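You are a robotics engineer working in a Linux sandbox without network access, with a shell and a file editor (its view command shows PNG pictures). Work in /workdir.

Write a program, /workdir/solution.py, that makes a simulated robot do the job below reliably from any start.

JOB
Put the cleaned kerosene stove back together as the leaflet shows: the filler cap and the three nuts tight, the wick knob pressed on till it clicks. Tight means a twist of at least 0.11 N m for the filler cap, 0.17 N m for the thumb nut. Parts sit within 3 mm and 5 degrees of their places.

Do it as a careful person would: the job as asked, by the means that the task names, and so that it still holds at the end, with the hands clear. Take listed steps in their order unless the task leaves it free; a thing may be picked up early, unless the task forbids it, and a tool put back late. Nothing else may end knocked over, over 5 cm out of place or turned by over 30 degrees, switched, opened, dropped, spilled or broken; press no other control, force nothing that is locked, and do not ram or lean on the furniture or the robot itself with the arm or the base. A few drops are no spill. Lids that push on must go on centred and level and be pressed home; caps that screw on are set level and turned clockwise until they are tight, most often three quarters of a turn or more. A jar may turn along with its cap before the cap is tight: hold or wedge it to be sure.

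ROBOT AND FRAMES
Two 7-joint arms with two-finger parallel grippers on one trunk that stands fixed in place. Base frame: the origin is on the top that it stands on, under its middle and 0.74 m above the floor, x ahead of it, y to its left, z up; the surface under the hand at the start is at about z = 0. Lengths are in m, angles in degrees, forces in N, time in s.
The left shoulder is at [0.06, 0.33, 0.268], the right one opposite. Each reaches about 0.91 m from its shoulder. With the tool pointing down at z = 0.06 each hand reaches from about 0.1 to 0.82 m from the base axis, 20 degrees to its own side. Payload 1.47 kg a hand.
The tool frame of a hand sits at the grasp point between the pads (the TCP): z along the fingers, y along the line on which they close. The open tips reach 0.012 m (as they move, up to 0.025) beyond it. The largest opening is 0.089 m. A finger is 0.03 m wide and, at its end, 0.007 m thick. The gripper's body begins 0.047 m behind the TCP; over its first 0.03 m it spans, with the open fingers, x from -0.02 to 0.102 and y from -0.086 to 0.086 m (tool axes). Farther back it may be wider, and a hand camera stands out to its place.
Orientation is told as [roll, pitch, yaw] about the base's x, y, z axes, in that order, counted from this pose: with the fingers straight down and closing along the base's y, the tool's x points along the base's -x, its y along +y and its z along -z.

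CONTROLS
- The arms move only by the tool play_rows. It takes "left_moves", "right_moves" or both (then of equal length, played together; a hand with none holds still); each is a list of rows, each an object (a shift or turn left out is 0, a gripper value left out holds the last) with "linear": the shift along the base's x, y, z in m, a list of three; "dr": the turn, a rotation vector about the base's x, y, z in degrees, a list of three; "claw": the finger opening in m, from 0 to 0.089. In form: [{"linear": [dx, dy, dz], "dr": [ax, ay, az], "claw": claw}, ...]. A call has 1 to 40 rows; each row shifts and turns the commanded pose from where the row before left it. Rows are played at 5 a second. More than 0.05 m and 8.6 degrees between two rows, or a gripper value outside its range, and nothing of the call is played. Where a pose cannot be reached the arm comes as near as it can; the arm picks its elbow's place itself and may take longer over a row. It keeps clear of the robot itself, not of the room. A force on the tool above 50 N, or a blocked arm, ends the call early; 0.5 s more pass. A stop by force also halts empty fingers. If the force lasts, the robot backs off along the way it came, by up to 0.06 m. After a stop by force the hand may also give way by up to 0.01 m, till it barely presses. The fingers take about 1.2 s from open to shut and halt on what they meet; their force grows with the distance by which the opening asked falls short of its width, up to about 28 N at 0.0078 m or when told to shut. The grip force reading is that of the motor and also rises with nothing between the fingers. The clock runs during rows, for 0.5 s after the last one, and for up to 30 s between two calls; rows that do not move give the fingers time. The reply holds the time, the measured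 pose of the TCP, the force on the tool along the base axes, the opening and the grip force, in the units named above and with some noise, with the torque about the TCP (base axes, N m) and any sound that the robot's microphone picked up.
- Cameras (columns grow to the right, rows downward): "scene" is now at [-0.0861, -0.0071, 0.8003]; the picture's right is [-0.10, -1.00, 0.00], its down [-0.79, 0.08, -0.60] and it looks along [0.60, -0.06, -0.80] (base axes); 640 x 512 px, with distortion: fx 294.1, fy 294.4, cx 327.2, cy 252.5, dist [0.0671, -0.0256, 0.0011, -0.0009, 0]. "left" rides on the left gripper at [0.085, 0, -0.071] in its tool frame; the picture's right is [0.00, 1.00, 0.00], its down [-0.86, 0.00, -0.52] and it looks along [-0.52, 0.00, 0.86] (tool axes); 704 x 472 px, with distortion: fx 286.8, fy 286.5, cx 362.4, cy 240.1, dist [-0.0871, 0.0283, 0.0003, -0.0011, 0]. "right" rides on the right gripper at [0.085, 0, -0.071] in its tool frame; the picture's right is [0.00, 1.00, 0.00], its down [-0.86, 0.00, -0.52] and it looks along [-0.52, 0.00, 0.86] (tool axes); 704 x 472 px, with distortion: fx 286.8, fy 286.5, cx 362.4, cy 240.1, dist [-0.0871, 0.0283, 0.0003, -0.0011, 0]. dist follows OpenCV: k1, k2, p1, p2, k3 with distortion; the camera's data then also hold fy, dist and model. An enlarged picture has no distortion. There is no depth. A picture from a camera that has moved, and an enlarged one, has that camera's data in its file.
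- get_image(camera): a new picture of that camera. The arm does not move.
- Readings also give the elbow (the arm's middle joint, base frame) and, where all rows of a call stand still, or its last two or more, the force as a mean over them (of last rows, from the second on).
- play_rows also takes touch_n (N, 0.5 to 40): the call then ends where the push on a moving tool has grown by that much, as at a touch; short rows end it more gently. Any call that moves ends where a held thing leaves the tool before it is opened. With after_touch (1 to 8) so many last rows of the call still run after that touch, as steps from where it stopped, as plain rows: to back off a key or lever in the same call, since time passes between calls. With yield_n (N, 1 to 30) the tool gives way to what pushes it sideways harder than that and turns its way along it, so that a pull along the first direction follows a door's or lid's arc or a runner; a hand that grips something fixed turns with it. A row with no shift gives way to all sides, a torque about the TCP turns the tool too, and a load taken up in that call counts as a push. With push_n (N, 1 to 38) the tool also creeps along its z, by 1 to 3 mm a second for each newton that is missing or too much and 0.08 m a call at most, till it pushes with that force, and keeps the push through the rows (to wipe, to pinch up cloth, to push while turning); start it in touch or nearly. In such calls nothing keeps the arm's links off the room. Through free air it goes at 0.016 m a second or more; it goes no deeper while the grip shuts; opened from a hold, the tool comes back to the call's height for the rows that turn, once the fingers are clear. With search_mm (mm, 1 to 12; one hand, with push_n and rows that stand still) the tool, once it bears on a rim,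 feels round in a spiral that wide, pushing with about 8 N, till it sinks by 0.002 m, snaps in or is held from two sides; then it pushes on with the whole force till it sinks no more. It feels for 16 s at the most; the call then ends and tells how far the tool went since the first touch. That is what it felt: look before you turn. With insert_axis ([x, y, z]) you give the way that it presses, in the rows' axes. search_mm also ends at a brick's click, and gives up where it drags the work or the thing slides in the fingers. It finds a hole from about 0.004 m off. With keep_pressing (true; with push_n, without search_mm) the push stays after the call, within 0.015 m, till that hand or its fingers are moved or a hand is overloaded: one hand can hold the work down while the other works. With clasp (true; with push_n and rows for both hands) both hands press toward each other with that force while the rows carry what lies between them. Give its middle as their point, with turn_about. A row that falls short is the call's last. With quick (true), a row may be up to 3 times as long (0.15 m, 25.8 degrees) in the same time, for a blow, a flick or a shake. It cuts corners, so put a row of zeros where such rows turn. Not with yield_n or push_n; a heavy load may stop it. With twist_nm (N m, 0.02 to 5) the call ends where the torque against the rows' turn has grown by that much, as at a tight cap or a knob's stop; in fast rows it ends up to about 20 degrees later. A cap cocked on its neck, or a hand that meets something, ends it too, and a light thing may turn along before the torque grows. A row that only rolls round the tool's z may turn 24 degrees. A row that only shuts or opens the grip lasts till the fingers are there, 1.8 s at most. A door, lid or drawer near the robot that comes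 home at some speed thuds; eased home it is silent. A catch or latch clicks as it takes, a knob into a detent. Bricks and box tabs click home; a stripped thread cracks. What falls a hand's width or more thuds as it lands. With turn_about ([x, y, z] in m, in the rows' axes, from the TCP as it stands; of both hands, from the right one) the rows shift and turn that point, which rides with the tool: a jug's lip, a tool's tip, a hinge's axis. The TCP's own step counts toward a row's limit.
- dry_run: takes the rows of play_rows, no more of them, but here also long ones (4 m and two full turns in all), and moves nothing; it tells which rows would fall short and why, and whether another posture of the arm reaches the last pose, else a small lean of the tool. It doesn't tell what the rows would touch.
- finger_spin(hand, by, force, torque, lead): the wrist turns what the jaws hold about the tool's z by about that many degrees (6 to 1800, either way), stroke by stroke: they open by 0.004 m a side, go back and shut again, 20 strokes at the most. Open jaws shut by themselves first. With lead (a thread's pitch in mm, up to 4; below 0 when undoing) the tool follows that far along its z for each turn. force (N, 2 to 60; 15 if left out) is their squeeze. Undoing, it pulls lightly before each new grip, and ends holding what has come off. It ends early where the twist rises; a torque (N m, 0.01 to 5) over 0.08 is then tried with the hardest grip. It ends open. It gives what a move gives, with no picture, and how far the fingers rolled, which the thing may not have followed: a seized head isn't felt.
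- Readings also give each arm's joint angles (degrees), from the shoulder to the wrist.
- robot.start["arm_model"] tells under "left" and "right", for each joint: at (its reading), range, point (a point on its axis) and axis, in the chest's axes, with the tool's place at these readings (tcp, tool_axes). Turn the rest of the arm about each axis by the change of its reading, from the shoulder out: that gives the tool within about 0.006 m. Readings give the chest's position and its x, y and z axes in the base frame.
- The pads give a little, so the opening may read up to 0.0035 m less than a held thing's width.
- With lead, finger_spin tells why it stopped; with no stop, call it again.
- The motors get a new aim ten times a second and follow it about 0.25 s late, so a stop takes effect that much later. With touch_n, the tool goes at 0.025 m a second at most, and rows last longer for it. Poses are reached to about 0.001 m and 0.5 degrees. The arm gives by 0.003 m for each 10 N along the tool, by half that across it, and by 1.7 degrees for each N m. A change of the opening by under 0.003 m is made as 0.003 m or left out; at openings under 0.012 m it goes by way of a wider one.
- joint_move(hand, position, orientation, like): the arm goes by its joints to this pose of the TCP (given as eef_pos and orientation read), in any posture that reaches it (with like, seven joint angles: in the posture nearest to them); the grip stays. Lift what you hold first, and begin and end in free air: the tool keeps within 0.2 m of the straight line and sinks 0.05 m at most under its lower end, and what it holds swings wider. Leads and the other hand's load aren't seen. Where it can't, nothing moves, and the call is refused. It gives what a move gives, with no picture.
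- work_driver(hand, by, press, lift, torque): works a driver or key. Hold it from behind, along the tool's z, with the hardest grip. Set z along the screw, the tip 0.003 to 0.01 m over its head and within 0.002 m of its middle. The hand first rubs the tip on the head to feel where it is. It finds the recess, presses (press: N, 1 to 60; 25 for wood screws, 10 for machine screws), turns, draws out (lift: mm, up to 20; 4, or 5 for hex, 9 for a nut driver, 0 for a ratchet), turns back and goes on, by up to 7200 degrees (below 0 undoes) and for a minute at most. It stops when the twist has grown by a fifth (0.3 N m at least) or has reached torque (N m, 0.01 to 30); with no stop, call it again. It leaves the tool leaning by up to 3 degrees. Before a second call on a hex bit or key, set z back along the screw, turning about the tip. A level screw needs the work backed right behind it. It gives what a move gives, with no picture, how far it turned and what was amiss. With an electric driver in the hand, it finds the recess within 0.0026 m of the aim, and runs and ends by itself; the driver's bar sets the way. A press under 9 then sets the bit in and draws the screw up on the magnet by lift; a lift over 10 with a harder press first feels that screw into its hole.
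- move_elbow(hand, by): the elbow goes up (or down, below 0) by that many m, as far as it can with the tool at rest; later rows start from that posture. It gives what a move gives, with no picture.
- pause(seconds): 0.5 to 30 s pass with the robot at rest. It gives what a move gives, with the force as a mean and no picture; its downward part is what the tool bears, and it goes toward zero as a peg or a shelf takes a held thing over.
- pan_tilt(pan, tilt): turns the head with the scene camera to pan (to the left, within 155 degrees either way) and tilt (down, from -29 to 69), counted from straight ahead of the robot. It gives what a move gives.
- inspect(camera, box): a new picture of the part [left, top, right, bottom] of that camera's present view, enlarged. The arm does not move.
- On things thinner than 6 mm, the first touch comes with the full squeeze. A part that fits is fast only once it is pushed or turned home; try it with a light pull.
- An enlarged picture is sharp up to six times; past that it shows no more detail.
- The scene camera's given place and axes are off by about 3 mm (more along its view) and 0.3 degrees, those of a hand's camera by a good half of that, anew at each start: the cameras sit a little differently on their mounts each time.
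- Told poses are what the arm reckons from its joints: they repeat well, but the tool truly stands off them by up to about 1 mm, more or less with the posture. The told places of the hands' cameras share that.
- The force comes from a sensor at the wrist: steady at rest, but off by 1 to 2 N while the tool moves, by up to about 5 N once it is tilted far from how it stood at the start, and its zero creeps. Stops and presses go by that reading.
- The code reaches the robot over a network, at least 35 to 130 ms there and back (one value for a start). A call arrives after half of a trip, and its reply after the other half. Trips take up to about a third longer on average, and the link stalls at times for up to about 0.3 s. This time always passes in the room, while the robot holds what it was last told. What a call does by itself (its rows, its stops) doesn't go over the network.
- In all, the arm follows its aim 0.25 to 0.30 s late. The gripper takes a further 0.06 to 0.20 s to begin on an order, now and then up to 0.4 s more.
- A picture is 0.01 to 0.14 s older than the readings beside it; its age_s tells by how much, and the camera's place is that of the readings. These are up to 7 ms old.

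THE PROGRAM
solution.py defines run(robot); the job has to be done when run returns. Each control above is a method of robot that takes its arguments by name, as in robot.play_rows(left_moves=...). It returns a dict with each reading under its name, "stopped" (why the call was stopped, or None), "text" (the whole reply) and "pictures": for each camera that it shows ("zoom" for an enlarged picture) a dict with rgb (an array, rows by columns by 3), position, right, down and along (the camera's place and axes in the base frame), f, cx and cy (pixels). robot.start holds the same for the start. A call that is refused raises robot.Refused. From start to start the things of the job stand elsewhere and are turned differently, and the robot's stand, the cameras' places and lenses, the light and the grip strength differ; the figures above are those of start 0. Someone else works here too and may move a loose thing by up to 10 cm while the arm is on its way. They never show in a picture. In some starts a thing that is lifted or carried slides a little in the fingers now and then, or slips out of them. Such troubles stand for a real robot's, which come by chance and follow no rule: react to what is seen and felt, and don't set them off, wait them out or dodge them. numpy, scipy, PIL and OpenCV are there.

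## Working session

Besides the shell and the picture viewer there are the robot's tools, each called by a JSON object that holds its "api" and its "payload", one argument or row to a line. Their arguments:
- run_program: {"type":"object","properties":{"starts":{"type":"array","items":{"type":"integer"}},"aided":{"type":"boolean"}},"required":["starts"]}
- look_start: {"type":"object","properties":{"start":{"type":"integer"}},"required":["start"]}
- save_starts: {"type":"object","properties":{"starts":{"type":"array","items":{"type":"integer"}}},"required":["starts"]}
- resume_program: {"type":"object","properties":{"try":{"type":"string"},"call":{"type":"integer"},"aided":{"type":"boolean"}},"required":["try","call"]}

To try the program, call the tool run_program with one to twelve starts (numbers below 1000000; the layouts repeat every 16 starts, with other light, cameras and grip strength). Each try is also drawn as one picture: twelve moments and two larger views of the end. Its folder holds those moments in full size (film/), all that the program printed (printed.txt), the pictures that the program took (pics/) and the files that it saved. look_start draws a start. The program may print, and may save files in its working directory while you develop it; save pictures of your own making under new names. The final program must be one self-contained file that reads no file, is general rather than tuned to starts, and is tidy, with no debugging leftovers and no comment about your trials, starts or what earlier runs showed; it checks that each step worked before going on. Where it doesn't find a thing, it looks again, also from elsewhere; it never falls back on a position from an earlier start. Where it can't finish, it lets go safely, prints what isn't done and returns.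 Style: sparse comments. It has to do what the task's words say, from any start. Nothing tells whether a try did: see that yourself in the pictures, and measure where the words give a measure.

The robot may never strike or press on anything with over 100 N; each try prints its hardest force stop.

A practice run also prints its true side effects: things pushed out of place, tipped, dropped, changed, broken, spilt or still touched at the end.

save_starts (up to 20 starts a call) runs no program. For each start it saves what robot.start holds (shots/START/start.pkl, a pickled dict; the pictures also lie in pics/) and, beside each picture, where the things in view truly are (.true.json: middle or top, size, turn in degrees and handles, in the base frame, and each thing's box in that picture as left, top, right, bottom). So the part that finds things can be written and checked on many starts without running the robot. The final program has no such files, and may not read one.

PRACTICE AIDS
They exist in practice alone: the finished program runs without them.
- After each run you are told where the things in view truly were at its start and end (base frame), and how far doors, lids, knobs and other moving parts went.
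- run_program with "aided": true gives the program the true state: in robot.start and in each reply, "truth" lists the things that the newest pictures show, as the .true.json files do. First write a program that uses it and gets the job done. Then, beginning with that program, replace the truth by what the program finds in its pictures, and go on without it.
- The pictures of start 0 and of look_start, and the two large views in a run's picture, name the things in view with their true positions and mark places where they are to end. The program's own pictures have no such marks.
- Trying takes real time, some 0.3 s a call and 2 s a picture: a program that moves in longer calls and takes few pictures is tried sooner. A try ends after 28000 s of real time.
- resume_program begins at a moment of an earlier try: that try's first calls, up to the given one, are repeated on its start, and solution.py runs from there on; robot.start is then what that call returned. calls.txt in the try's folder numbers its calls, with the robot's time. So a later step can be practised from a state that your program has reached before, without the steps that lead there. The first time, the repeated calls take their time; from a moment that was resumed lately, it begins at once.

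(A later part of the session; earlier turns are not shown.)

View /workdir/runs/030_start112/film.png

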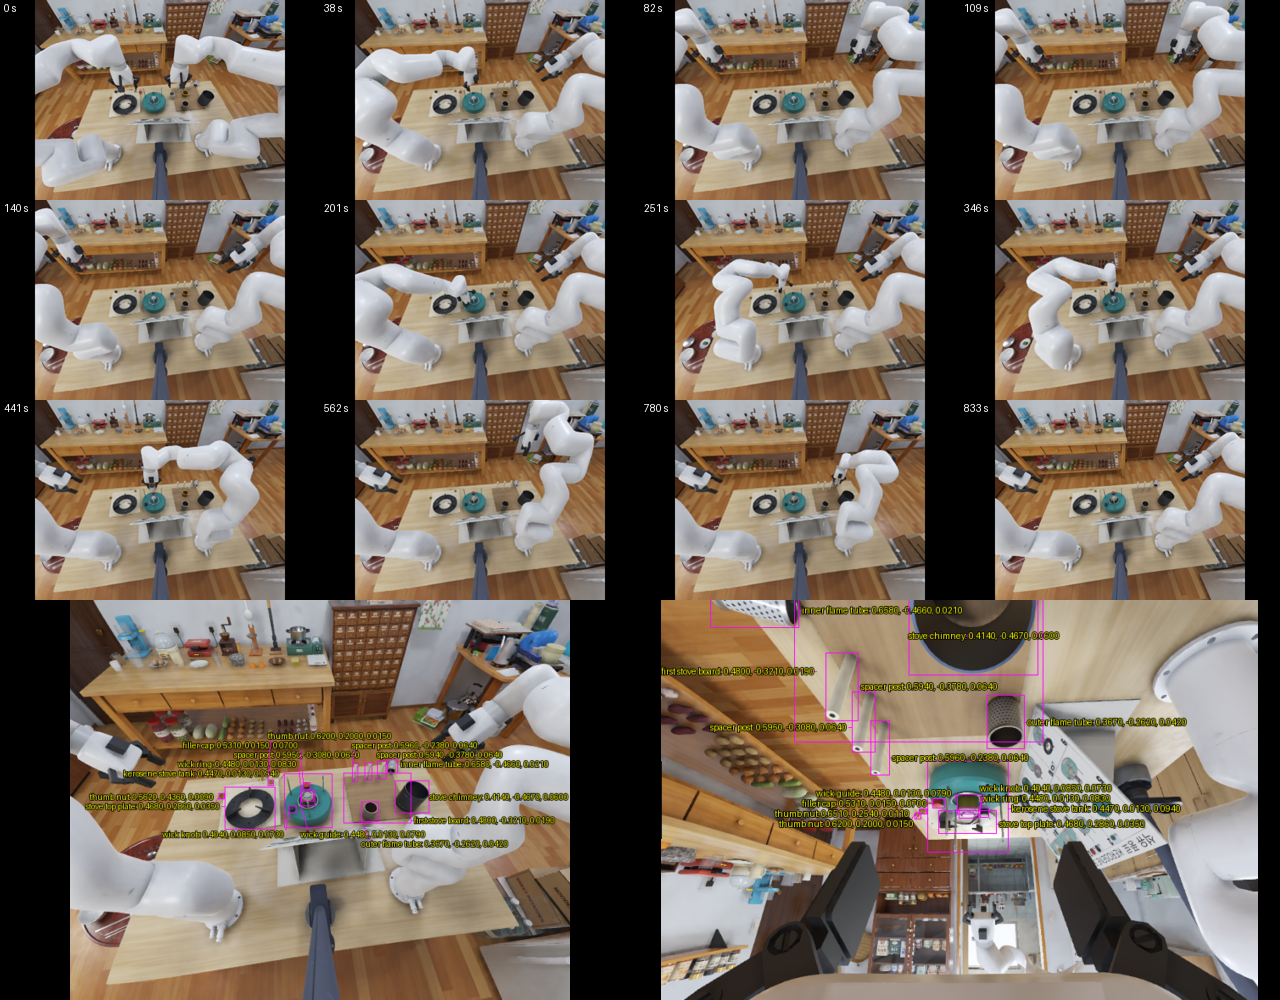

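```bash
cd /workdir; ls runs/030_start112/pics | grep png | tr '\n' ' ' | cut -c1-4000; echo; sed -n '170,300p' runs/030_start112/calls.txt | cut -c1-220
```

```text
000_left.png 000_right.png 000_scene.png 009_zoom.png 010_zoom.png 017_zoom.png 019_zoom.png 021_zoom.png 025_zoom.png 028_zoom.png 031_zoom.png 034_zoom.png 036_zoom.png 040_zoom.png 043_zoom.png 044_zoom.png 046_zoom.png 048_zoom.png 049_zoom.png 051_zoom.png 052_zoom.png 053_zoom.png 055_zoom.png 056_zoom.png 058_zoom.png 060_zoom.png 061_zoom.png 063_zoom.png 064_zoom.png 066_zoom.png 067_zoom.png 073_zoom.png 076_zoom.png 079_zoom.png 083_zoom.png 092_zoom.png 093_zoom.png 094_zoom.png 097_zoom.png 098_zoom.png 099_zoom.png 103_zoom.png 104_zoom.png 105_zoom.png 110_zoom.png 111_zoom.png 112_zoom.png 140_zoom.png 141_zoom.png 144_zoom.png 146_zoom.png 150_zoom.png 153_zoom.png 162_zoom.png 163_zoom.png 165_zoom.png 168_zoom.png 169_zoom.png 170_zoom.png 174_zoom.png 175_zoom.png 176_zoom.png 191_zoom.png 195_zoom.png 240_zoom.png 241_zoom.png 247_zoom.png 252_zoom.png 257_zoom.png 263_zoom.png 275_zoom.png 276_zoom.png 277_zoom.png 282_zoom.png 283_zoom.png 284_zoom.png 299_zoom.png 300_zoom.png 303_zoom.png 312_zoom.png 313_zoom.png 314_zoom.png 319_zoom.png 320_zoom.png 321_zoom.png 336_zoom.png 337_zoom.png 341_zoom.png 344_zoom.png 349_zoom.png 353_zoom.png 355_zoom.png 356_zoom.png 359_zoom.png 362_zoom.png 367_zoom.png 370_zoom.png 380_zoom.png 390_zoom.png 399_zoom.png 409_zoom.png 417_zoom.png 426_zoom.png 434_zoom.png 442_zoom.png 451_zoom.png 459_zoom.png 

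170 316.9 s play_rows
171 318.1 s play_rows
172 319.4 s play_rows
173 320.8 s play_rows
174 326.4 s play_rows
175 327.4 s play_rows
176 328.6 s play_rows
177 331.7 s play_rows
178 332.9 s play_rows
179 334.2 s play_rows
180 335.4 s play_rows
181 340.6 s play_rows
182 341.6 s play_rows
183 343.2 s play_rows
184 346.3 s play_rows
185 347.5 s play_rows
186 348.7 s play_rows
187 349.9 s play_rows
188 355.9 s play_rows
189 356.9 s play_rows
190 357.9 s play_rows
191 361.0 s play_rows
192 362.2 s play_rows
193 363.6 s play_rows
194 368.8 s play_rows
195 369.8 s play_rows
196 370.8 s play_rows
197 374.0 s play_rows
198 375.2 s play_rows
199 376.4 s play_rows
200 377.6 s play_rows
201 378.8 s play_rows
202 380.1 s play_rows
203 381.3 s play_rows
204 383.1 s play_rows
205 383.1 s inspect
206 383.2 s inspect
207 384.8 s play_rows
208 388.0 s play_rows
209 390.6 s play_rows
210 392.4 s play_rows
211 392.4 s inspect
212 395.9 s play_rows
213 396.9 s move_elbow
214 398.1 s play_rows
215 399.0 s move_elbow
216 399.1 s inspect
217 400.4 s play_rows
218 401.3 s move_elbow
219 404.7 s play_rows
220 405.6 s move_elbow
221 405.8 s inspect
222 410.7 s play_rows
223 416.9 s play_rows
224 418.4 s play_rows
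225 419.3 s move_elbow
226 419.4 s inspect
227 421.1 s play_rows
228 423.7 s play_rows
229 425.6 s play_rows
230 426.8 s play_rows
231 428.0 s play_rows
232 428.9 s move_elbow
233 430.9 s play_rows
234 434.3 s play_rows
235 435.3 s move_elbow
236 436.5 s play_rows
237 437.4 s move_elbow
238 437.5 s inspect
239 437.9 s inspect
240 438.0 s inspect
241 440.7 s play_rows
242 445.1 s play_rows
243 446.1 s play_rows
244 446.2 s inspect
245 446.6 s inspect
246 446.7 s inspect
247 449.4 s play_rows
248 450.4 s play_rows
249 451.9 s play_rows
250 453.9 s play_rows
251 454.9 s play_rows
252 457.3 s play_rows
253 458.3 s play_rows
254 459.4 s play_rows
255 460.4 s play_rows
256 461.6 s play_rows
257 463.2 s play_rows
258 464.8 s play_rows
259 465.8 s move_elbow
260 465.8 s inspect
261 465.9 s inspect
262 469.2 s play_rows
263 471.0 s play_rows
264 471.1 s inspect
265 472.6 s play_rows
266 474.8 s play_rows
267 476.8 s play_rows
268 478.0 s play_rows
269 479.2 s play_rows
270 481.2 s play_rows
271 484.1 s play_rows
272 485.0 s move_elbow
273 485.0 s inspect
274 485.5 s inspect
275 485.6 s inspect
276 488.4 s play_rows
277 492.6 s play_rows
278 493.6 s play_rows
279 493.7 s inspect
280 494.1 s inspect
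281 494.2 s inspect
282 496.9 s play_rows
283 497.9 s play_rows
284 499.3 s play_rows
285 500.5 s play_rows
286 502.5 s play_rows
287 503.5 s play_rows
288 505.9 s play_rows
289 507.0 s play_rows
290 508.4 s play_rows
291 509.4 s play_rows
292 510.6 s play_rows
293 512.2 s play_rows
294 513.9 s play_rows
295 514.8 s move_elbow
296 514.8 s inspect
297 514.9 s inspect
298 519.1 s play_rows
299 520.5 s play_rows
300 520.5 s inspect
```

```bash
cd /workdir/dev; cat d_arm.py
```

```text
OPEN, WRIST, LINKS = 0.089, 0.247, np.array([0.2977, 0.3512])


class Retry(Exception):
    """A step went wrong in a way that a fresh look may mend."""


class GiveUp(Exception):
    """The job cannot be finished."""


def upright(yaw, at=(0, 0, 0)):
    return pose(turn(Z, yaw) @ DOWN, at)


def lean_and_yaw(T):
    lean = swing(-Z, T[:3, 2])
    return Rotation.from_matrix(lean).as_rotvec(), bearing(lean.T @ T[:3, :3] @ DOWN @ X)


def difference(a, b):
    return b[:3, 3] - a[:3, 3], Rotation.from_matrix(b[:3, :3] @ a[:3, :3].T).as_rotvec(degrees=True)


def between(a, b, share):
    move, spin = difference(a, b)
    return pose(turn(spin, share) @ a[:3, :3], a[:3, 3] + share * move)


class Arm:
    """One arm with its camera. aim is the commanded pose, grasp the tool's pose in the frame of the part that
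    it holds, free the height above which the hand may move sideways, ledge the leaflet's top edge."""

    def __init__(self, robot, name):
        self.robot, self.name, self.side = robot, name, 1 if name == "left" else -1
        self.shoulder = np.add(robot.start["chest position"], robot.start["arm_model"][name]["point"][0])
        self.heard = ""
        self.read(robot.start)
        self.aim, self.mount, self.moving = self.pose, np.zeros(6), False
        self.other = self.table = self.ledge = self.part = self.grasp = self.grip = None
        self.free = 0.0
        self.lens = robot.start["pictures"][name]
        self.eye = inv(self.pose) @ View(self.lens, self.mount).told

    def read(self, reply):
        if self.name + "_eef_pos" in reply:
            at, turned, self.force, self.torque, self.opening, self.joints, self.elbow = (
                np.array(reply[f"{self.name}_{key}"])
                for key in ("eef_pos", "orientation", "wrist_force", "torque", "gripper_width", "joint angles", "elbow"))
            self.pose = pose(Rotation.from_euler("xyz", turned, degrees=True).as_matrix() @ DOWN, at)
            self.opening = float(self.opening)
        self.heard += "".join(re.findall(r"heard:(.*)", reply["text"]))
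        return reply

    def look(self, point=None, half=None):
        """An enlarged picture round a point, or the whole view."""
        self.settle()
        size = np.array(self.lens["rgb"].shape[1::-1])
        low, high = np.zeros(2), size
        if point is not None:
            q = carry(inv(self.pose @ self.eye), point)
            K = np.array([[self.lens["f"], 0, self.lens["cx"]], [0, self.lens["f"], self.lens["cy"]], [0, 0, 1]])
            uv = cv2.projectPoints(q[None], np.zeros(3), np.zeros(3), K, np.asarray(self.lens["dist"], float))[0].ravel()
            span = size / 2 * np.clip(2 * half * self.lens["f"] / max(q[2], 0.03) / size[1], 1 / 6, 1)
            low = np.clip(uv - span, 0, size - 2 * span)
            high = low + 2 * span
        reply = self.read(self.robot.inspect(camera=self.name, box=[int(v) for v in (*low, *high)]))
        view = View(reply["pictures"]["zoom"], self.mount, table=self.table)
        view.hands = self.hand()[:2] + self.other.hand()
        return view

    def hand(self):
        return [(shape, self.pose) for shape in gripper(round(self.opening / MM))]

    def stretch(self, T):
        """Distance from the shoulder to the wrist that a tool pose takes; the arm spans 0.649 m."""
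        axis = T[:3, 2]
        v = T[:3, 3] - WRIST * axis - self.shoulder
        return np.hypot(v @ axis, np.linalg.norm(v - (v @ axis) * axis) - 0.076)

    def outward(self, point):
        return bearing(point - self.shoulder)

    def winding(self, T):
        """The tool's yaw counted from the arm's direction; the wrist has its stop near 0 and 360."""
        return (lean_and_yaw(T)[1] - self.outward(T[:3, 3])) % 360

    def posture(self, T):
        """The joint angles for a tool pose, with the elbow at its highest."""
        axis = T[:3, 2]
        forearm = hub = T[:3, 3] - WRIST * axis - self.shoulder
        for _ in range(2):
            wrist = hub - 0.076 * unit(forearm - (forearm @ axis) * axis)
            span = np.linalg.norm(wrist)
            corners = np.degrees(np.arccos(np.clip((span ** 2 + LINKS ** 2 - LINKS[::-1] ** 2) / (2 * span * LINKS), -1, 1)))
            upper, lower = angle(wrist, Z) + [-1, 1] * (corners + [10.2, 12.8])
            frame = turn(Z, bearing(wrist)) @ turn(Y, lower)
            forearm = frame[:, 2]
        first, fifth, last = self.side * np.array([-bearing(wrist), -bearing(axis @ frame), bearing(forearm @ T[:3, :3])])
        return np.array([first, upper, 0, lower - upper, fifth, angle(axis, forearm), last])

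    def clearance(self, joints):
        """The room between the upper arm, which bulges to its inner side, and the leaflet's top edge."""
        frame = pose(turn(Z, -self.side * joints[0]) @ turn(Y, joints[1]), self.shoulder)
        edge = carry(inv(frame), self.ledge) * [1, -self.side, 1]
        return np.linalg.norm(edge - np.clip(edge, [0, 0, 0.1], [0, 0.04, 0.25]), axis=1).min() - 0.08

    def forearm(self, T, joints):
        """Points along the forearm's axis, from the wrist on."""
        axis, along = T[:3, 2], turn(Z, -self.side * joints[0]) @ turn(Y, joints[1] + joints[3]) @ Z
        return T[:3, 3] - WRIST * axis - 0.076 * unit(along - (along @ axis) * axis) - np.outer(np.arange(5) * 0.05, along)

    def effort(self, T, rise, terrain):
        """A cost for a tool pose that has to be left upward; infinite where the arm cannot do so."""
        stretch = max(self.stretch(T), self.stretch(raised(T, rise)))
        off, lean = abs(self.winding(T) - 180), angle(T[:3, 2], -Z)
        if stretch > 0.638 or off > 135 or gap(T[:3, 3], self.shoulder) < 0.2:
            return np.inf
        joints = self.posture(T)
        room, (bend, roll, pitch, spin) = self.clearance(joints), np.abs(joints[3:])
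        if room < 5 * MM or bend > 170 or roll > 75 and pitch > 15 or spin > 165 or terrain.grazes(self.forearm(T, joints)):
            return np.inf
        strain = np.array([(stretch - 0.6) / 0.04, (0.02 - room) / 0.008, (bend - 160) / 10, (25 - pitch) / 15])
        return np.maximum(strain, 0).sum() + (off / 135) ** 4 + (lean / 30) ** 2

    def within_reach(self, T, limit=0.62):
        while self.stretch(T) > limit and gap(T[:3, 3], self.shoulder) > 0.3:
            T = pose(at=-0.003 * heading(self.outward(T[:3, 3]))) @ T
        return T

    def ascent(self, T, height):
        """Poses from T up to a height, as straight as the reach allows."""
        rise, limit = height - T[2, 3], max(self.stretch(T), 0.625)
        if rise < MM:
            return [T]
        middle, top = (self.within_reach(raised(T, share * rise), limit) for share in (0.5, 1))
        return [T, middle, top] if gap(top[:3, 3], T[:3, 3]) > 5 * MM else [T, top]

    def lift_elbow(self):
        """The elbow drifts sideways in time, which brings the upper arm down on to things."""
        wrist = carry(self.pose, -WRIST * Z)
        aside = (self.elbow - self.shoulder) @ heading(self.outward(wrist) + 90)
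        if abs(aside) > 0.03:
            self.read(self.robot.move_elbow(hand=self.name, by=0.1))
            print('   elbow', round(aside, 3), round((self.elbow - self.shoulder) @ heading(self.outward(wrist) + 90), 3), self.joints)

    def path(self, goal, step=0.045, swivel=8.0, start=None):
        """Poses along a straight line to goal that turn the wrist the way round that it can."""
        start = self.aim if start is None else start
        (lean0, yaw0), (lean1, yaw1) = lean_and_yaw(start), lean_and_yaw(goal)
        spin = (yaw1 - yaw0 + 180) % 360 - 180
        if abs(spin) > 20:
            wound = self.winding(start)
            if np.allclose(start[:3, :3], self.aim[:3, :3]):
                wound += 360 * round((180 + self.side * self.joints[6] - wound) / 360)
            spin += 360 * round((self.winding(goal) - wound - spin) / 360)
        move = goal[:3, 3] - start[:3, 3]
        if np.linalg.norm(move) < 1.5 * MM and np.linalg.norm(lean1) < 0.01 and np.linalg.norm(lean0) < 0.01:
            swivel *= 2
        sweep = np.hypot(spin, np.degrees(np.linalg.norm(lean1 - lean0))) + abs(spin) * np.linalg.norm(lean1) ** 2 / 4
        count = int(np.ceil(max(np.linalg.norm(move) / step, sweep / swivel, 1)))
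        return [pose(Rotation.from_rotvec(lean0 + s * (lean1 - lean0)).as_matrix() @ turn(Z, yaw0 + s * spin) @ DOWN,
                     start[:3, 3] + s * move) for s in np.arange(1, count + 1) / count]

    def play(self, poses, claw=None, **options):
        """Runs through the poses; returns whether something stopped the tool early."""
        for first in range(0, len(poses), 40):
            part = [self.aim, *poses[first:first + 40]]
            rows = [dict(zip(("linear", "dr"), (v.tolist() for v in difference(a, b)))) for a, b in zip(part, part[1:])]
            if claw is not None:
                rows[0]["claw"] = float(np.clip(claw, 0, OPEN))
            stopped = self.read(self.robot.play_rows(**{self.name + "_moves": rows}, **options))["stopped"]
            self.follow(part, stopped)
            if self.part and self.opening < self.grip - 2.5 * MM:
                self.part.lose(self.pose[:3, 3])
                self.part = None
                raise Retry("it slipped out of the fingers")
            if stopped:
                return True
        return False

    def follow(self, poses, stopped):
        """Keeps aim up to date after a call."""
        def error(T):
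            move, spin = difference(T, self.pose)
            return np.linalg.norm(move) + MM * np.linalg.norm(spin)

        self.aim, self.moving = poses[-1], bool(stopped) or len(poses) < 3 or poses[-3] is not poses[-1]
        if stopped:
            self.aim = min((between(a, b, s) for a, b in zip(poses, poses[1:]) for s in np.linspace(0, 1, 11)), key=error)
        if "measured" in (stopped or "") or error(self.aim) > 3 * MM + 0.8 * MM * np.linalg.norm(self.force):
            self.aim = self.pose

    def settle(self):
        """Waits till the tool is at rest; returns the force on it."""
        if self.moving:
            self.play([self.aim] * 2)
        return self.force

    def go(self, *goals, claw=None):
        """A move through free air."""
        for goals in (goals, goals[-1:]):
            poses = []
            for goal in goals:
                poses += poses[-1:] + self.path(goal, start=poses[-1] if poses else None)
            if self.play(poses + poses[-1:] * 2, claw):
                self.free = min(self.aim[2, 3] + 0.1, 0.4)
                raise Retry("the hand was stopped on its way")
            self.aim = between(self.aim, self.pose, 0.7)
            self.lift_elbow()
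            move, spin = difference(self.pose, goals[-1])
            if np.linalg.norm(move) < 3 * MM and np.linalg.norm(spin) < 2:
                return
        self.untangle()
        raise Retry("the hand fell short of its goal")

    def untangle(self):
        """Takes the arm up and, by its joints, into its usual posture."""
        self.play(self.path(self.ascent(self.aim, 0.36)[-1]))
        at = self.pose[:3, 3] * [1, 1, 0] + 0.42 * Z
        goal = self.within_reach(upright(self.outward(at) + 180, at), 0.58)
        self.read(self.robot.joint_move(hand=self.name, position=goal[:3, 3].tolist(),
                                        orientation=[0, 0, float(lean_and_yaw(goal)[1])], like=self.posture(goal).tolist()))
        self.aim = self.pose

    def steer(self, goal, point=np.zeros(3)):
        """A small, exact move: the measured place of a point of the tool decides."""
        for _ in range(3):
            poses = self.path(goal, 0.01, 3)
            self.play(poses + poses[-1:] * 2)
            self.aim = between(self.aim, self.pose, 0.7)
            if np.linalg.norm((carry(goal, point) - carry(self.pose, point)) * [1, 1, 0.6]) < 0.8 * MM:
                break

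    def step(self, move):
        return self.play([pose(at=move) @ self.aim] * 3)

    def feel(self, height, force=5.0, step=0.005):
        """A slow move up or down that ends at a touch; returns whether it did."""
        return self.play(self.path(raised(self.aim, height), step), touch_n=force)

    def push(self, force, **options):
        """Creeps down until the tool bears on something with this force."""
        self.play([self.aim] * 5, push_n=force, insert_axis=[0, 0, -1], **options)
        self.aim = self.pose

    def jaws(self, opening):
        self.part = None
        self.play([self.aim], claw=opening)

    def clasp(self, part):
        self.jaws(0)
        if not -5 * MM < self.opening - part.width < 2 * MM:
            raise Retry("the fingers did not close on it")
        self.grip = self.opening

    def unload(self, rest):
        """Gives way until the force is about what it was at rest."""
        for _ in range(5):
            load = self.settle() - rest
            if np.linalg.norm(load) < 2.5:
                break
            self.step(np.clip(load * [0.25, 0.25, 0.4], -3, 3) * MM)

    def twist(self, point):
        """The torque on the tool about the vertical through a point."""
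        force = self.settle()
        return (self.torque + np.cross(self.pose[:3, 3] - point, force))[2]

    def withdraw(self, gently=0.025):
        """Straight up into free air, at first by feel."""
        height = self.free - self.aim[2, 3]
        if height > MM and self.feel(min(height, gently), 18):
            raise Retry("the hand caught on something")
        poses, self.free = self.ascent(self.aim, self.free)[1:], 0.0
        if poses:
            self.go(*poses)
```

```bash
cd /workdir/dev; cat mont.py; python3 mont.py 030_start112 4 400 344 349 353 355 356 359 362 367 370 380 390 399 409 417 451 459; cat g_find.py
```

```text
import sys,glob
from PIL import Image, ImageDraw
def mont(fs,cols,W,out='/workdir/pics/a.png',rot=False):
    ims=[Image.open(f).convert('RGB') for f in fs]
    H=int(W*474/704)
    rows=(len(ims)+cols-1)//cols
    m=Image.new('RGB',(W*cols,H*rows))
    for k,(f,im) in enumerate(zip(fs,ims)):
        if rot: im=im.rotate(180)
        im.thumbnail((W,H),Image.LANCZOS)
        ImageDraw.Draw(im).text((3,3),f.split('/')[-1][:-4],fill=(255,255,0))
        m.paste(im,((k%cols)*W,(k//cols)*H))
    m.save(out)
if __name__=='__main__':
    run=sorted(glob.glob('/workdir/runs/%s*'%sys.argv[1]))[-1]
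    cols,W=int(sys.argv[2]),int(sys.argv[3])
    fs=[]
    for a in sys.argv[4:]:
        if '-' in a:
            lo,hi=map(int,a.split('-')); fs+=[f for f in sorted(glob.glob(run+'/pics/*.png')) if lo<=int(f.split('/')[-1].split('_')[0])<=hi]
        else: fs+=sorted(glob.glob(run+'/pics/%03d_*.png'%int(a)))
    mont(fs,cols,W)


CELL = 4 * MM
GRID = np.stack(np.meshgrid(np.arange(0.1, 0.8, CELL), np.arange(-0.7, 0.7, CELL), [0], indexing="ij"), -1)[:, :, 0]
LYING = [turn(Z, a) @ turn(Y, 90) for a in range(0, 180, 20)]
WORK = np.array([0.53, 0.0, 0.0])
LIKELY, SURE = 0.38, 0.56


def from_above(view, image):
    """An image of the view as a map of the table top."""
    uv = view.project(GRID)
    return lookup(image, uv) * view.inside(uv)


def table_colour(view):
    uv = view.project(GRID[50:135])
    colours = lookup(view.log, uv)[view.inside(uv)]
    r, g, b = colours.T
    wood = (r - g > 0.02) & (r - g < 0.25) & (g - b > 0.08)
    colours = colours[wood] if wood.mean() > 0.05 else colours
    return np.median(colours[colours.mean(1) >= np.percentile(colours.mean(1), 40)], 0)


def bare_table(view):
    """The cells that show plain wood, well away from any edge."""
    colours = lookup(cv2.GaussianBlur(view.log, (0, 0), 1), view.project(GRID))
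    contrast = np.linalg.norm(cv2.morphologyEx(colours, cv2.MORPH_GRADIENT, np.ones((3, 3))), axis=2)
    return ndimage.binary_erosion((from_above(view, view.tint("wood")) > 0.5) & (contrast < 0.12), iterations=2)


def leaflet_foot(views):
    """The pose of the middle of the leaflet's lower edge."""
    paper = sum(from_above(view, view.tint("paper")) for view in views)
    window, fits = GRID[:121, :121] - GRID[60, 60], []
    for yaw in range(-45, 46):
        x, y, _ = np.moveaxis(window @ turn(Z, yaw), -1, 0)
        kernel = (np.abs(x) < 0.02) * (np.abs(y) < 0.232) * np.where((x < 0) & (np.abs(y) < 0.212), 1.0, -1.0)
        score = cv2.filter2D(paper, -1, kernel)
        fits.append((score.max(), pose(turn(Z, yaw), GRID[np.unravel_index(score.argmax(), score.shape)])))
    return max(fits, key=lambda fit: fit[0])[1]


class Finder(Scene):
    """Looks for the things on the table."""

    def __init__(self, robot):
        super().__init__(robot)
        self.bare, self.top = np.zeros(GRID.shape[:2], bool), None

    def overview(self, arm):
        view = arm.look()
        view.table = arm.table = table_colour(view)
        return view

    def survey(self):
        for arm in self.arms:
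            arm.go(arm.ascent(arm.aim, SAFE)[-1])
        for dx in (0, -0.06, 0.05):
            for arm in self.arms:
                arm.go(upright(180 + 90 * arm.side, WORK + [dx, 0.2 * arm.side, HIGH]), claw=OPEN)
            views = [self.overview(arm) for arm in self.arms]
            self.leaflet = leaflet_foot(views)
            if self.find_tank(views, shift(*WORK), 0.2, 180):
                break
        else:
            raise GiveUp("the tank is nowhere to be seen")
        for arm in self.arms:
            arm.ledge = carry(self.leaflet, LEDGE)
        self.stand_by(self.arms[1])
        scans = []
        for arm in self.arms:
            self.calibrate(arm)
            scans.append(self.scan(arm, WORK + 0.315 * arm.side * Y))
        for shape in sorted({part.shape for part in self.parts}, key=lambda shape: -shape.size):
            self.identify([part for part in self.parts if part.shape is shape], scans)
        for part in self.parts:
            self.find(part)

    def scan(self, arm, centre, height=HIGH):
        """Two views down on the table round a point, from opposite sides."""
        views = []
        for way in (-arm.side, arm.side):
            self.travel(arm, arm.within_reach(upright(180 + 90 * way, centre + [0, 0.13 * way, height])), claw=OPEN)
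            views.append(self.overview(arm))
            self.bare |= bare_table(views[-1])
        labels, _ = ndimage.label(self.bare)
        areas = np.bincount(labels[self.bare])
        self.top = cv2.convexHull(GRID[areas[labels] > areas.max() / 8][:, :2].astype(np.float32))
        return arm, views, centre

    def taken(self, part, T):
        """Whether a thing that is known already accounts for a part seen at T."""
        known = [(other.shape, self.where(other)) for other in self.parts if other is not part]
        return any(np.linalg.norm(shape.middle(P) - part.shape.middle(T)) < 0.7 * min(shape.size, part.shape.size)
                   and (shape is part.shape or not self.on_stove(P)) for shape, P in known if P is not None)

    def possible(self, part, point):
        """Whether a part can be at a point: on the table, or on the stove if it was lost over it."""
        if self.on_stove(pose(at=point)):
            return part.last is not None and gap(part.last, self.tank[:3, 3]) < 0.2
        x, y, _ = carry(inv(self.leaflet), point)
        return (x > 0 or abs(y) > 0.21) and cv2.pointPolygonTest(self.top, tuple(point[:2]), True) > -0.03

    def seeds(self, part, scans, rots):
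        """Rough poses at which the part may lie, the likeliest first, with the scans that show them."""
        def mask(view):
            return cv2.dilate(view.tint(part.tint) * (1 - view.silhouette(known)), np.ones((5, 5)))

        known = [(LEAFLET, self.leaflet), *((shape, T) for shape, T in self.things(part) if not self.on_stove(T))]
        terrain, ranked, seeds = self.terrain(), [], []
        for scan in scans:
            _, views, centre = scan
            cells = [centre + [x, y, 0] for x in np.arange(-0.23, 0.22, 0.04) for y in np.arange(-0.3, 0.33, 0.04)]
            cells = [cell + Z * terrain.height(cell) * self.on_stove(pose(at=cell))
                     for cell in cells if self.possible(part, cell)]
            guesses = [part.resting(cell + 5 * MM * Z, rot) for cell in cells for rot in rots]
            if guesses:
                scores = rank(views, part.shape, guesses, 0.024, [(self.stove, self.tank)], mask)
                ranked += [(score, T, scan) for score, T in scores]
        for _, T, scan in sorted(ranked, key=lambda item: -item[0])[:200]:
            middle = part.shape.middle(T)
            apart = all(gap(middle, part.shape.middle(other)) > max(part.shape.radius, 0.02) for other, _ in seeds)
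            if apart and self.possible(part, middle) and not self.taken(part, T):
                seeds.append((T, scan))
        return seeds

    def identify(self, parts, scans):
        """Gives parts of one kind the best of the poses that an enlarged picture bears out."""
        part, fits = parts[0], []
        for rots in ([np.eye(3)], LYING)[:1 if part.shape is PLATE else 2]:
            for seed, (arm, views, _) in self.seeds(part, scans, rots)[:len(parts) + 4]:
                middle, low = part.shape.middle(seed), min(part.shape.radius, part.shape.height / 2)
                middle = views[1].at_height(views[1].project(middle), max(middle[2], low))
                views, others = [arm.look(middle, 1.5 * part.shape.size + 0.015), views[0]], self.near(middle, part)
                T, share = self.fit(part, views, middle)
                firm = firmness(views[0], part.shape, T, others)
                tinted = colour_share(views, part.shape, T, part.tint, others)
                print('   cand', part.name, views[0].n, middle, '->', part.shape.middle(T), round(tilt(T)), round(share, 2), round(firm, 2), round(tinted, 2), round(part.lowest(T), 3))
                share = (2 * share + firm) / 3
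                share -= max(0.45 - tinted, 0) + 0.2 * any(gap(part.shape.middle(T), ghost) < 0.02 for ghost in part.ghosts)
                rests = -0.015 < part.lowest(T) < (0.21 if self.on_stove(T) else 0.03)
                if share > LIKELY and rests and self.possible(part, part.shape.middle(T)):
                    fits.append((share, T))
                if self.assign(parts, fits) > SURE:
                    return

    def assign(self, parts, fits):
        """Hands out the best fits; returns the support of the poorest that was needed."""
        for part in parts:
            part.at, part.doubtful = None, True
        waiting = list(parts)
        for share, T in sorted(fits, key=lambda fit: -fit[0]):
            if not self.taken(waiting[0], T):
                part = waiting.pop(0)
                part.at, part.doubtful = T, share < SURE or tilt(T) > 0.01
                if not waiting:
                    return share
        return 0

    def find(self, part):
        """Looks for a part whose place is not known, first near where it was last seen."""
        last = WORK if part.last is None else part.last * [1, 1, 0]
        sides = sorted((WORK + 0.315 * side * Y for side in (1, -1)), key=lambda centre: gap(centre, last))
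        near = np.clip(last, [0.45, -0.35, 0], [0.58, 0.35, 0])
        centres = near, sides[0] - 0.06 * X, WORK, sides[1], sides[0] + 0.04 * X
        for centre, height in zip(centres, (HIGH, 0.35, 0.37, 0.35, 0.3)):
            if part.at is None:
                arm = self.arms[int(centre[1] < 0)]
                self.stand_by(arm.other)
                self.identify([part], [self.scan(arm, centre, height)])
        return part.at is not None

    def free_spots(self, part):
        """Points of bare table to either side, clear of everything, the roomiest first."""
        terrain = self.terrain()
        clear = self.bare & (terrain.maps[16][terrain.cells(GRID)] < MM)
        room = np.minimum(ndimage.distance_transform_edt(clear) * CELL, part.shape.size + 0.04)
        offset = np.abs(np.abs(GRID) - [0.5, 0.4, 0])
        usable = (room > part.shape.radius) & (offset < 0.17).all(2)
        if part is not self.due() and self.due().at is not None:
            usable &= np.linalg.norm(GRID - self.due().at[:3, 3], axis=2) > 0.24
        score, spots = np.where(usable, room - 0.05 * np.linalg.norm(offset, axis=2), -1), []
        while len(spots) < 8 and score.max() > -1:
            spots.append(GRID[np.unravel_index(score.argmax(), score.shape)])
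            score[np.linalg.norm(GRID - spots[-1], axis=2) < 0.08] = -1
        return spots
```

```bash
cd /workdir/dev; cat f_scene.py
```

```text
ABOVE = TANK.height + 0.022
SAFE, HIGH = 0.33, 0.40


def in_hand(part, views, held, others):
    """The pose of a held part, which may have slid or swung in the fingers."""
    shape, lever = part.shape, part.hold[2] * np.array([0.08, 0.02, 0, 0, 0, 0])
    sigma = np.r_[3 * MM, 1.5 * MM, 3 * MM, np.radians([1.0, 4.0, 2 * (shape is PLATE)]) + 1e-9] + lever
    slid = [raised(held, -by) for by in np.arange(0, part.depth + shape.height - part.hold[2], 5 * MM)]
    swung = [T @ pose(turn(Y, by), part.hold) @ pose(at=-part.hold) for T in slid[::2] for by in range(-48, 49, 6)]
    guesses = slid + [T for _, T in rank(views, shape, swung, 0.008, others)[:4]]
    fits = [polish(views, shape, T, sigma if T is held else 2 * sigma, others) for T in [held, *guesses[1:]]]
    return max(fits, key=lambda T: support(views, shape, T, others)[0] + 0.04 * (T is fits[0]))


class Scene:
    """Knows where everything is, and moves the hands about between it."""

    def __init__(self, robot):
        self.arms = left, right = Arm(robot, "left"), Arm(robot, "right")
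        left.other, right.other = right, left
        self.parts, self.stove, self.bumps = make_parts(), TANK, []
        self.tank = self.leaflet = None

    def due(self):
        return next((part for part in self.parts if not part.done), None)

    def where(self, part):
        return part.at if part.place is None else self.tank @ part.place

    def on_stove(self, T):
        return gap(T[:3, 3], self.tank[:3, 3]) < TANK.radius

    def things(self, but=None):
        """The stove as far as it is built, then the other parts whose places are known."""
        known = [(part.shape, self.where(part)) for part in self.parts if part is not but and not part.done]
        return [(shape, T) for shape, T in [(self.stove, self.tank), *known] if T is not None]

    def near(self, point, but=None):
        """What may hide something at the point."""
        return [(shape, T) for shape, T in self.things(but) if gap(T[:3, 3], point) < shape.radius + 0.2]

    def terrain(self, *more, but=None):
        return Terrain([*self.things(but), (LEAFLET, self.leaflet), *self.bumps, *more])

    def seats(self, part):
        """The vacant places of a part, in the tank's frame."""
        taken = [other.place[:3, 3] for other in self.parts if other.shape is part.shape and other.place is not None]
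        return [shift(*xy * MM, part.seat) for xy in part.places if all(gap(xy * MM, at) > 0.01 for at in taken)]

    def travel(self, arm, goal, claw=None):
        """Up, across and down to goal, no higher than it takes to stay well clear."""
        terrain, openings = self.terrain(), np.linspace(arm.opening, arm.opening if claw is None else claw, 3)
        points = [shape.skin(10 * MM) for opening in set(np.round(openings / MM)) for shape in gripper(opening)]
        points = np.vstack(points + ([carry(inv(arm.grasp), arm.part.shape.skin(6 * MM))] if arm.part else []))
        lowest = max(arm.aim[2, 3], goal[2, 3])
        for height in np.arange(lowest, max(lowest, 0.45) + MM, 0.015):
            up, down = arm.ascent(arm.aim, height), arm.ascent(goal, height)[::-1]
            if terrain.headroom([up[-1], *arm.path(down[0], 0.015, 6, up[-1])], points, [16]).min() > 0.02:
                break
        if up[1:]:
            arm.go(*up[1:])
        arm.go(down[0], claw=claw)
        if down[1:]:
            arm.go(*down[1:])

    def stand_by(self, arm):
        """Takes an idle hand aside, to where its camera sees the stove."""
        at = np.array([0.42, 0.48 * arm.side, SAFE])
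        goal = pose(turn(Z, bearing(self.tank[:3, 3] - at)) @ turn(Y, -35) @ DOWN, at)
        if np.linalg.norm(arm.aim[:3, 3] - at) > 0.01:
            self.travel(arm, goal, claw=OPEN)

    def circle(self, arm, point, half, height, back):
        """Enlarged pictures of a point from three sides, the hand that far above it and back from it."""
        views, terrain = [], self.terrain()
        points = np.vstack([shape.skin(10 * MM) for shape in gripper(round(OPEN / MM))])
        for winding in (90, 180, 270)[::1 if arm.winding(arm.aim) < 180 else -1]:
            T = upright(arm.outward(point) + winding, point + height * Z) @ shift(x=back)
            for T in (arm.within_reach(raised(T, rise)) for rise in np.arange(0, 0.3, 0.02)):
                if terrain.headroom([T], points, [16]).min() > 0.03 and arm.clearance(arm.posture(T)) > 0.025:
                    break
            self.travel(arm, T, claw=OPEN)
            views.append(arm.look(point, half))
        return views

    def find_tank(self, views, guess, distance, spin):
        """Looks for the tank within that distance and turn of a guess; returns whether it is there."""
        offsets = itertools.product(np.arange(-distance, distance + 0.01, 0.04), repeat=2)
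        found = rank(views, self.stove, [shift(*xy) @ guess for xy in offsets], 0.025)[0][1]
        T = polish(views, self.stove, pose(guess[:3, :3], found[:3, 3] * [1, 1, 0]), freedom(10, 0, 0, 0))
        T = max((T @ spun(a) for a in range(-spin, spin, 3)), key=lambda T: support(views, self.stove, T)[1])
        T = polish(views, self.stove, T, SLIDING)
        share = support(views, self.stove, T)[0]
        print('   find_tank', T[:3, 3], bearing(T[:3, 0]), share)
        if share > (0.4 if self.tank is None else support(views, self.stove, self.tank)[0] + 0.05):
            self.tank = T
        return self.tank is T

    def calibrate(self, arm):
        """Measures the tank, and how the arm's camera sits."""
        views = self.circle(arm, self.tank[:3, 3] + 0.09 * Z, 0.13, 0.16, 0)
        if support(views, TANK, polish(views, TANK, self.tank, SLIDING))[0] < 0.3:
            self.find_tank(views[-1:], self.tank, 0.12, 60)
            views = self.circle(arm, self.tank[:3, 3] + 0.09 * Z, 0.13, 0.16, 0)
        T = polish(views, TANK, self.tank, SLIDING, coarsest=40, sway=freedom(4, 4, 0.4, 0.4))
        self.tank = max((T @ spun(a) for a in (0, 120, 240)), key=lambda T: support(views, TANK, T)[1])
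        print('calib', arm.name, arm.mount * 1e3, support(views, TANK, self.tank)[0], self.tank[:3, 3], bearing(self.tank[:3, 0]))

    def fit(self, part, views, middle):
        """The pose of a part whose middle is about known, and its support."""
        shape, others = part.shape, self.near(middle, part)
        rots = [turn(Z, a) for a in range(0, 120, 6)] if shape is PLATE else sphere(15, 90 if shape in REVERSIBLE else 180)
        T, share = search(views, shape, [shape.posed(middle, rot) for rot in rots], 0.008 + 0.2 * shape.size,
                          freedom(10, 10, 15, 10 * (shape is PLATE)), others, 8)
        return part.tidied(T), share

    def study(self, part):
        """Makes sure of a part's pose from three sides."""
        middle = part.shape.middle(part.at)
        arm = self.arms[int(middle[1] < 0)]
        self.stand_by(arm.other)
        views = self.circle(arm, middle, 1.3 * part.shape.size + 0.01, 0.08 + part.shape.size, 0.05)
        T, share = self.fit(part, views, middle)
        print('   study', middle, round(tilt(part.at)), '->', part.shape.middle(T), round(tilt(T), 1), round(share, 2))
        if share < 0.35 or max(firmness(view, part.shape, T, self.near(middle, part)) for view in views) < 0.1:
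            part.ghosts.append(middle)
            part.lose(middle)
            raise Retry("it is no longer there")
        part.at, part.doubtful = T, False

    def confirm(self, part, arm):
        """Checks from close by that the part still lies where it was seen, and refines its pose."""
        middle = part.shape.middle(part.at)
        views, others = [arm.look(middle, 1.4 * part.shape.size + 0.005)], self.near(middle, part)
        spin = 5 * (part.shape is PLATE)
        sigma = freedom(3, 1, 0, spin) if tilt(part.at) < 0.01 else freedom(2, 2, 1, spin)
        T = polish(views, part.shape, part.at, sigma, others)
        if support(views, part.shape, T, others)[0] < 0.3:
            part.lose(middle)
            raise Retry("it is no longer there")
        part.at = T

    def track(self, arm):
        """Measures the stove again, as it slides easily."""
        views, others = [arm.look(self.tank[:3, 3] + 0.1 * Z, 0.14)], self.near(self.tank[:3, 3])[1:]
        if arm.part:
            others.append((arm.part.shape, arm.pose @ inv(arm.grasp)))
        T = polish(views, self.stove, self.tank, freedom(5, 0, 0, 2), others, coarsest=40)
        lost = support(views, self.stove, T, others)[0] < 0.22
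        if lost and self.find_tank([arm.look(), arm.other.look()], self.tank, 0.12, 60):
            raise Retry("the tank has moved")
        self.tank = T
        return views[0]

    def register(self, view, others, spin):
        """The idle hand's view laid on to the stove, and the stove's pose, whose turn may be off by up to spin."""
        fits = []
        for a in range(-spin, spin + 1, 3):
            moved = copy.copy(view)
            moved.mount = view.mount.copy()
            T = polish([moved], self.stove, self.tank @ spun(a), freedom(0, 0, 0, spin / 12), others,
                       coarsest=100, sway=freedom(3, 0, 0, 0))
            fits.append((support([moved], self.stove, T, others)[1], moved, T))
        return max(fits, key=lambda fit: fit[0])[1:]

    def sight(self, arm, target):
        """Measures the stove, and the part in the hand over its target, from two sides. The plate hides the rods
        from its own hand's camera, so the other one has to tell how they stand."""
        part, shape, wide = arm.part, arm.part.shape, self.track(arm)
        held = arm.pose @ inv(arm.grasp)
        points = np.vstack([carry(held, shape.points), target])
        centre = (points.min(0) + points.max(0)) / 2
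        half = np.linalg.norm(points - centre, axis=1).max()
        own, side = arm.look(shape.middle(held), 1.2 * shape.size + 0.015), arm.other.look(centre, half + 0.04)
        stove = self.near(target)
        others = [*stove[1:], (shape, held)]
        self.tank = polish([wide, own], self.stove, self.tank, freedom(2, 0, 0, 1), others, coarsest=100)
        side, self.tank = self.register(side, others, 24 * (shape is PLATE))
        if shape is PLATE:
            self.tank = polish([own, side], self.stove, self.tank, freedom(0, 0, 0, 1), others, coarsest=200)
        T = in_hand(part, [own, side], held, stove)
        arm.grasp = inv(T) @ arm.pose
        if angle(T[:3, 2], held[:3, 2]) > 12:
            raise Retry("it has turned in the fingers")

    def sits(self, part, place, views, needed, above=0.0):
        """Whether the views show the part in that place on the stove, or up to so far above it."""
        seat = self.tank @ place
        others = self.near(seat[:3, 3], part)
        T = polish(views, part.shape, raised(seat, above / 2), freedom(3, 6, 5, 0), others)
        off, share = part.shape.middle(T) - part.shape.middle(seat), support(views, part.shape, T, others)[0]
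        print('   sits', off * 1e3, round(tilt(T), 1), round(share, 2), round(colour_share(views, part.shape, T, part.tint, others), 2))
        return share > needed and np.hypot(*off[:2]) < 3.5 * MM and -4 * MM < off[2] < above + 3.5 * MM and tilt(T) < 5

    def close_ups(self, part, place, arm):
        """Pictures of a place on the stove from all round."""
        middle, half = part.shape.middle(self.tank @ place), 1.2 * part.shape.size + 0.02
        self.stand_by(arm.other)
        views = self.circle(arm, middle, half, ABOVE + 0.04 - middle[2], 0.02)
        self.track(arm)
        return views

    def examine(self, part, arm):
        """Checks that the part sits in its place, from more sides if in doubt."""
        middle = part.shape.middle(self.where(part))
        views = [a.look(middle, 1.2 * part.shape.size + 0.02) for a in (arm, arm.other)]
        return (self.sits(part, part.place, views, 0.4)
                or self.sits(part, part.place, self.close_ups(part, part.place, arm), 0.33))
```

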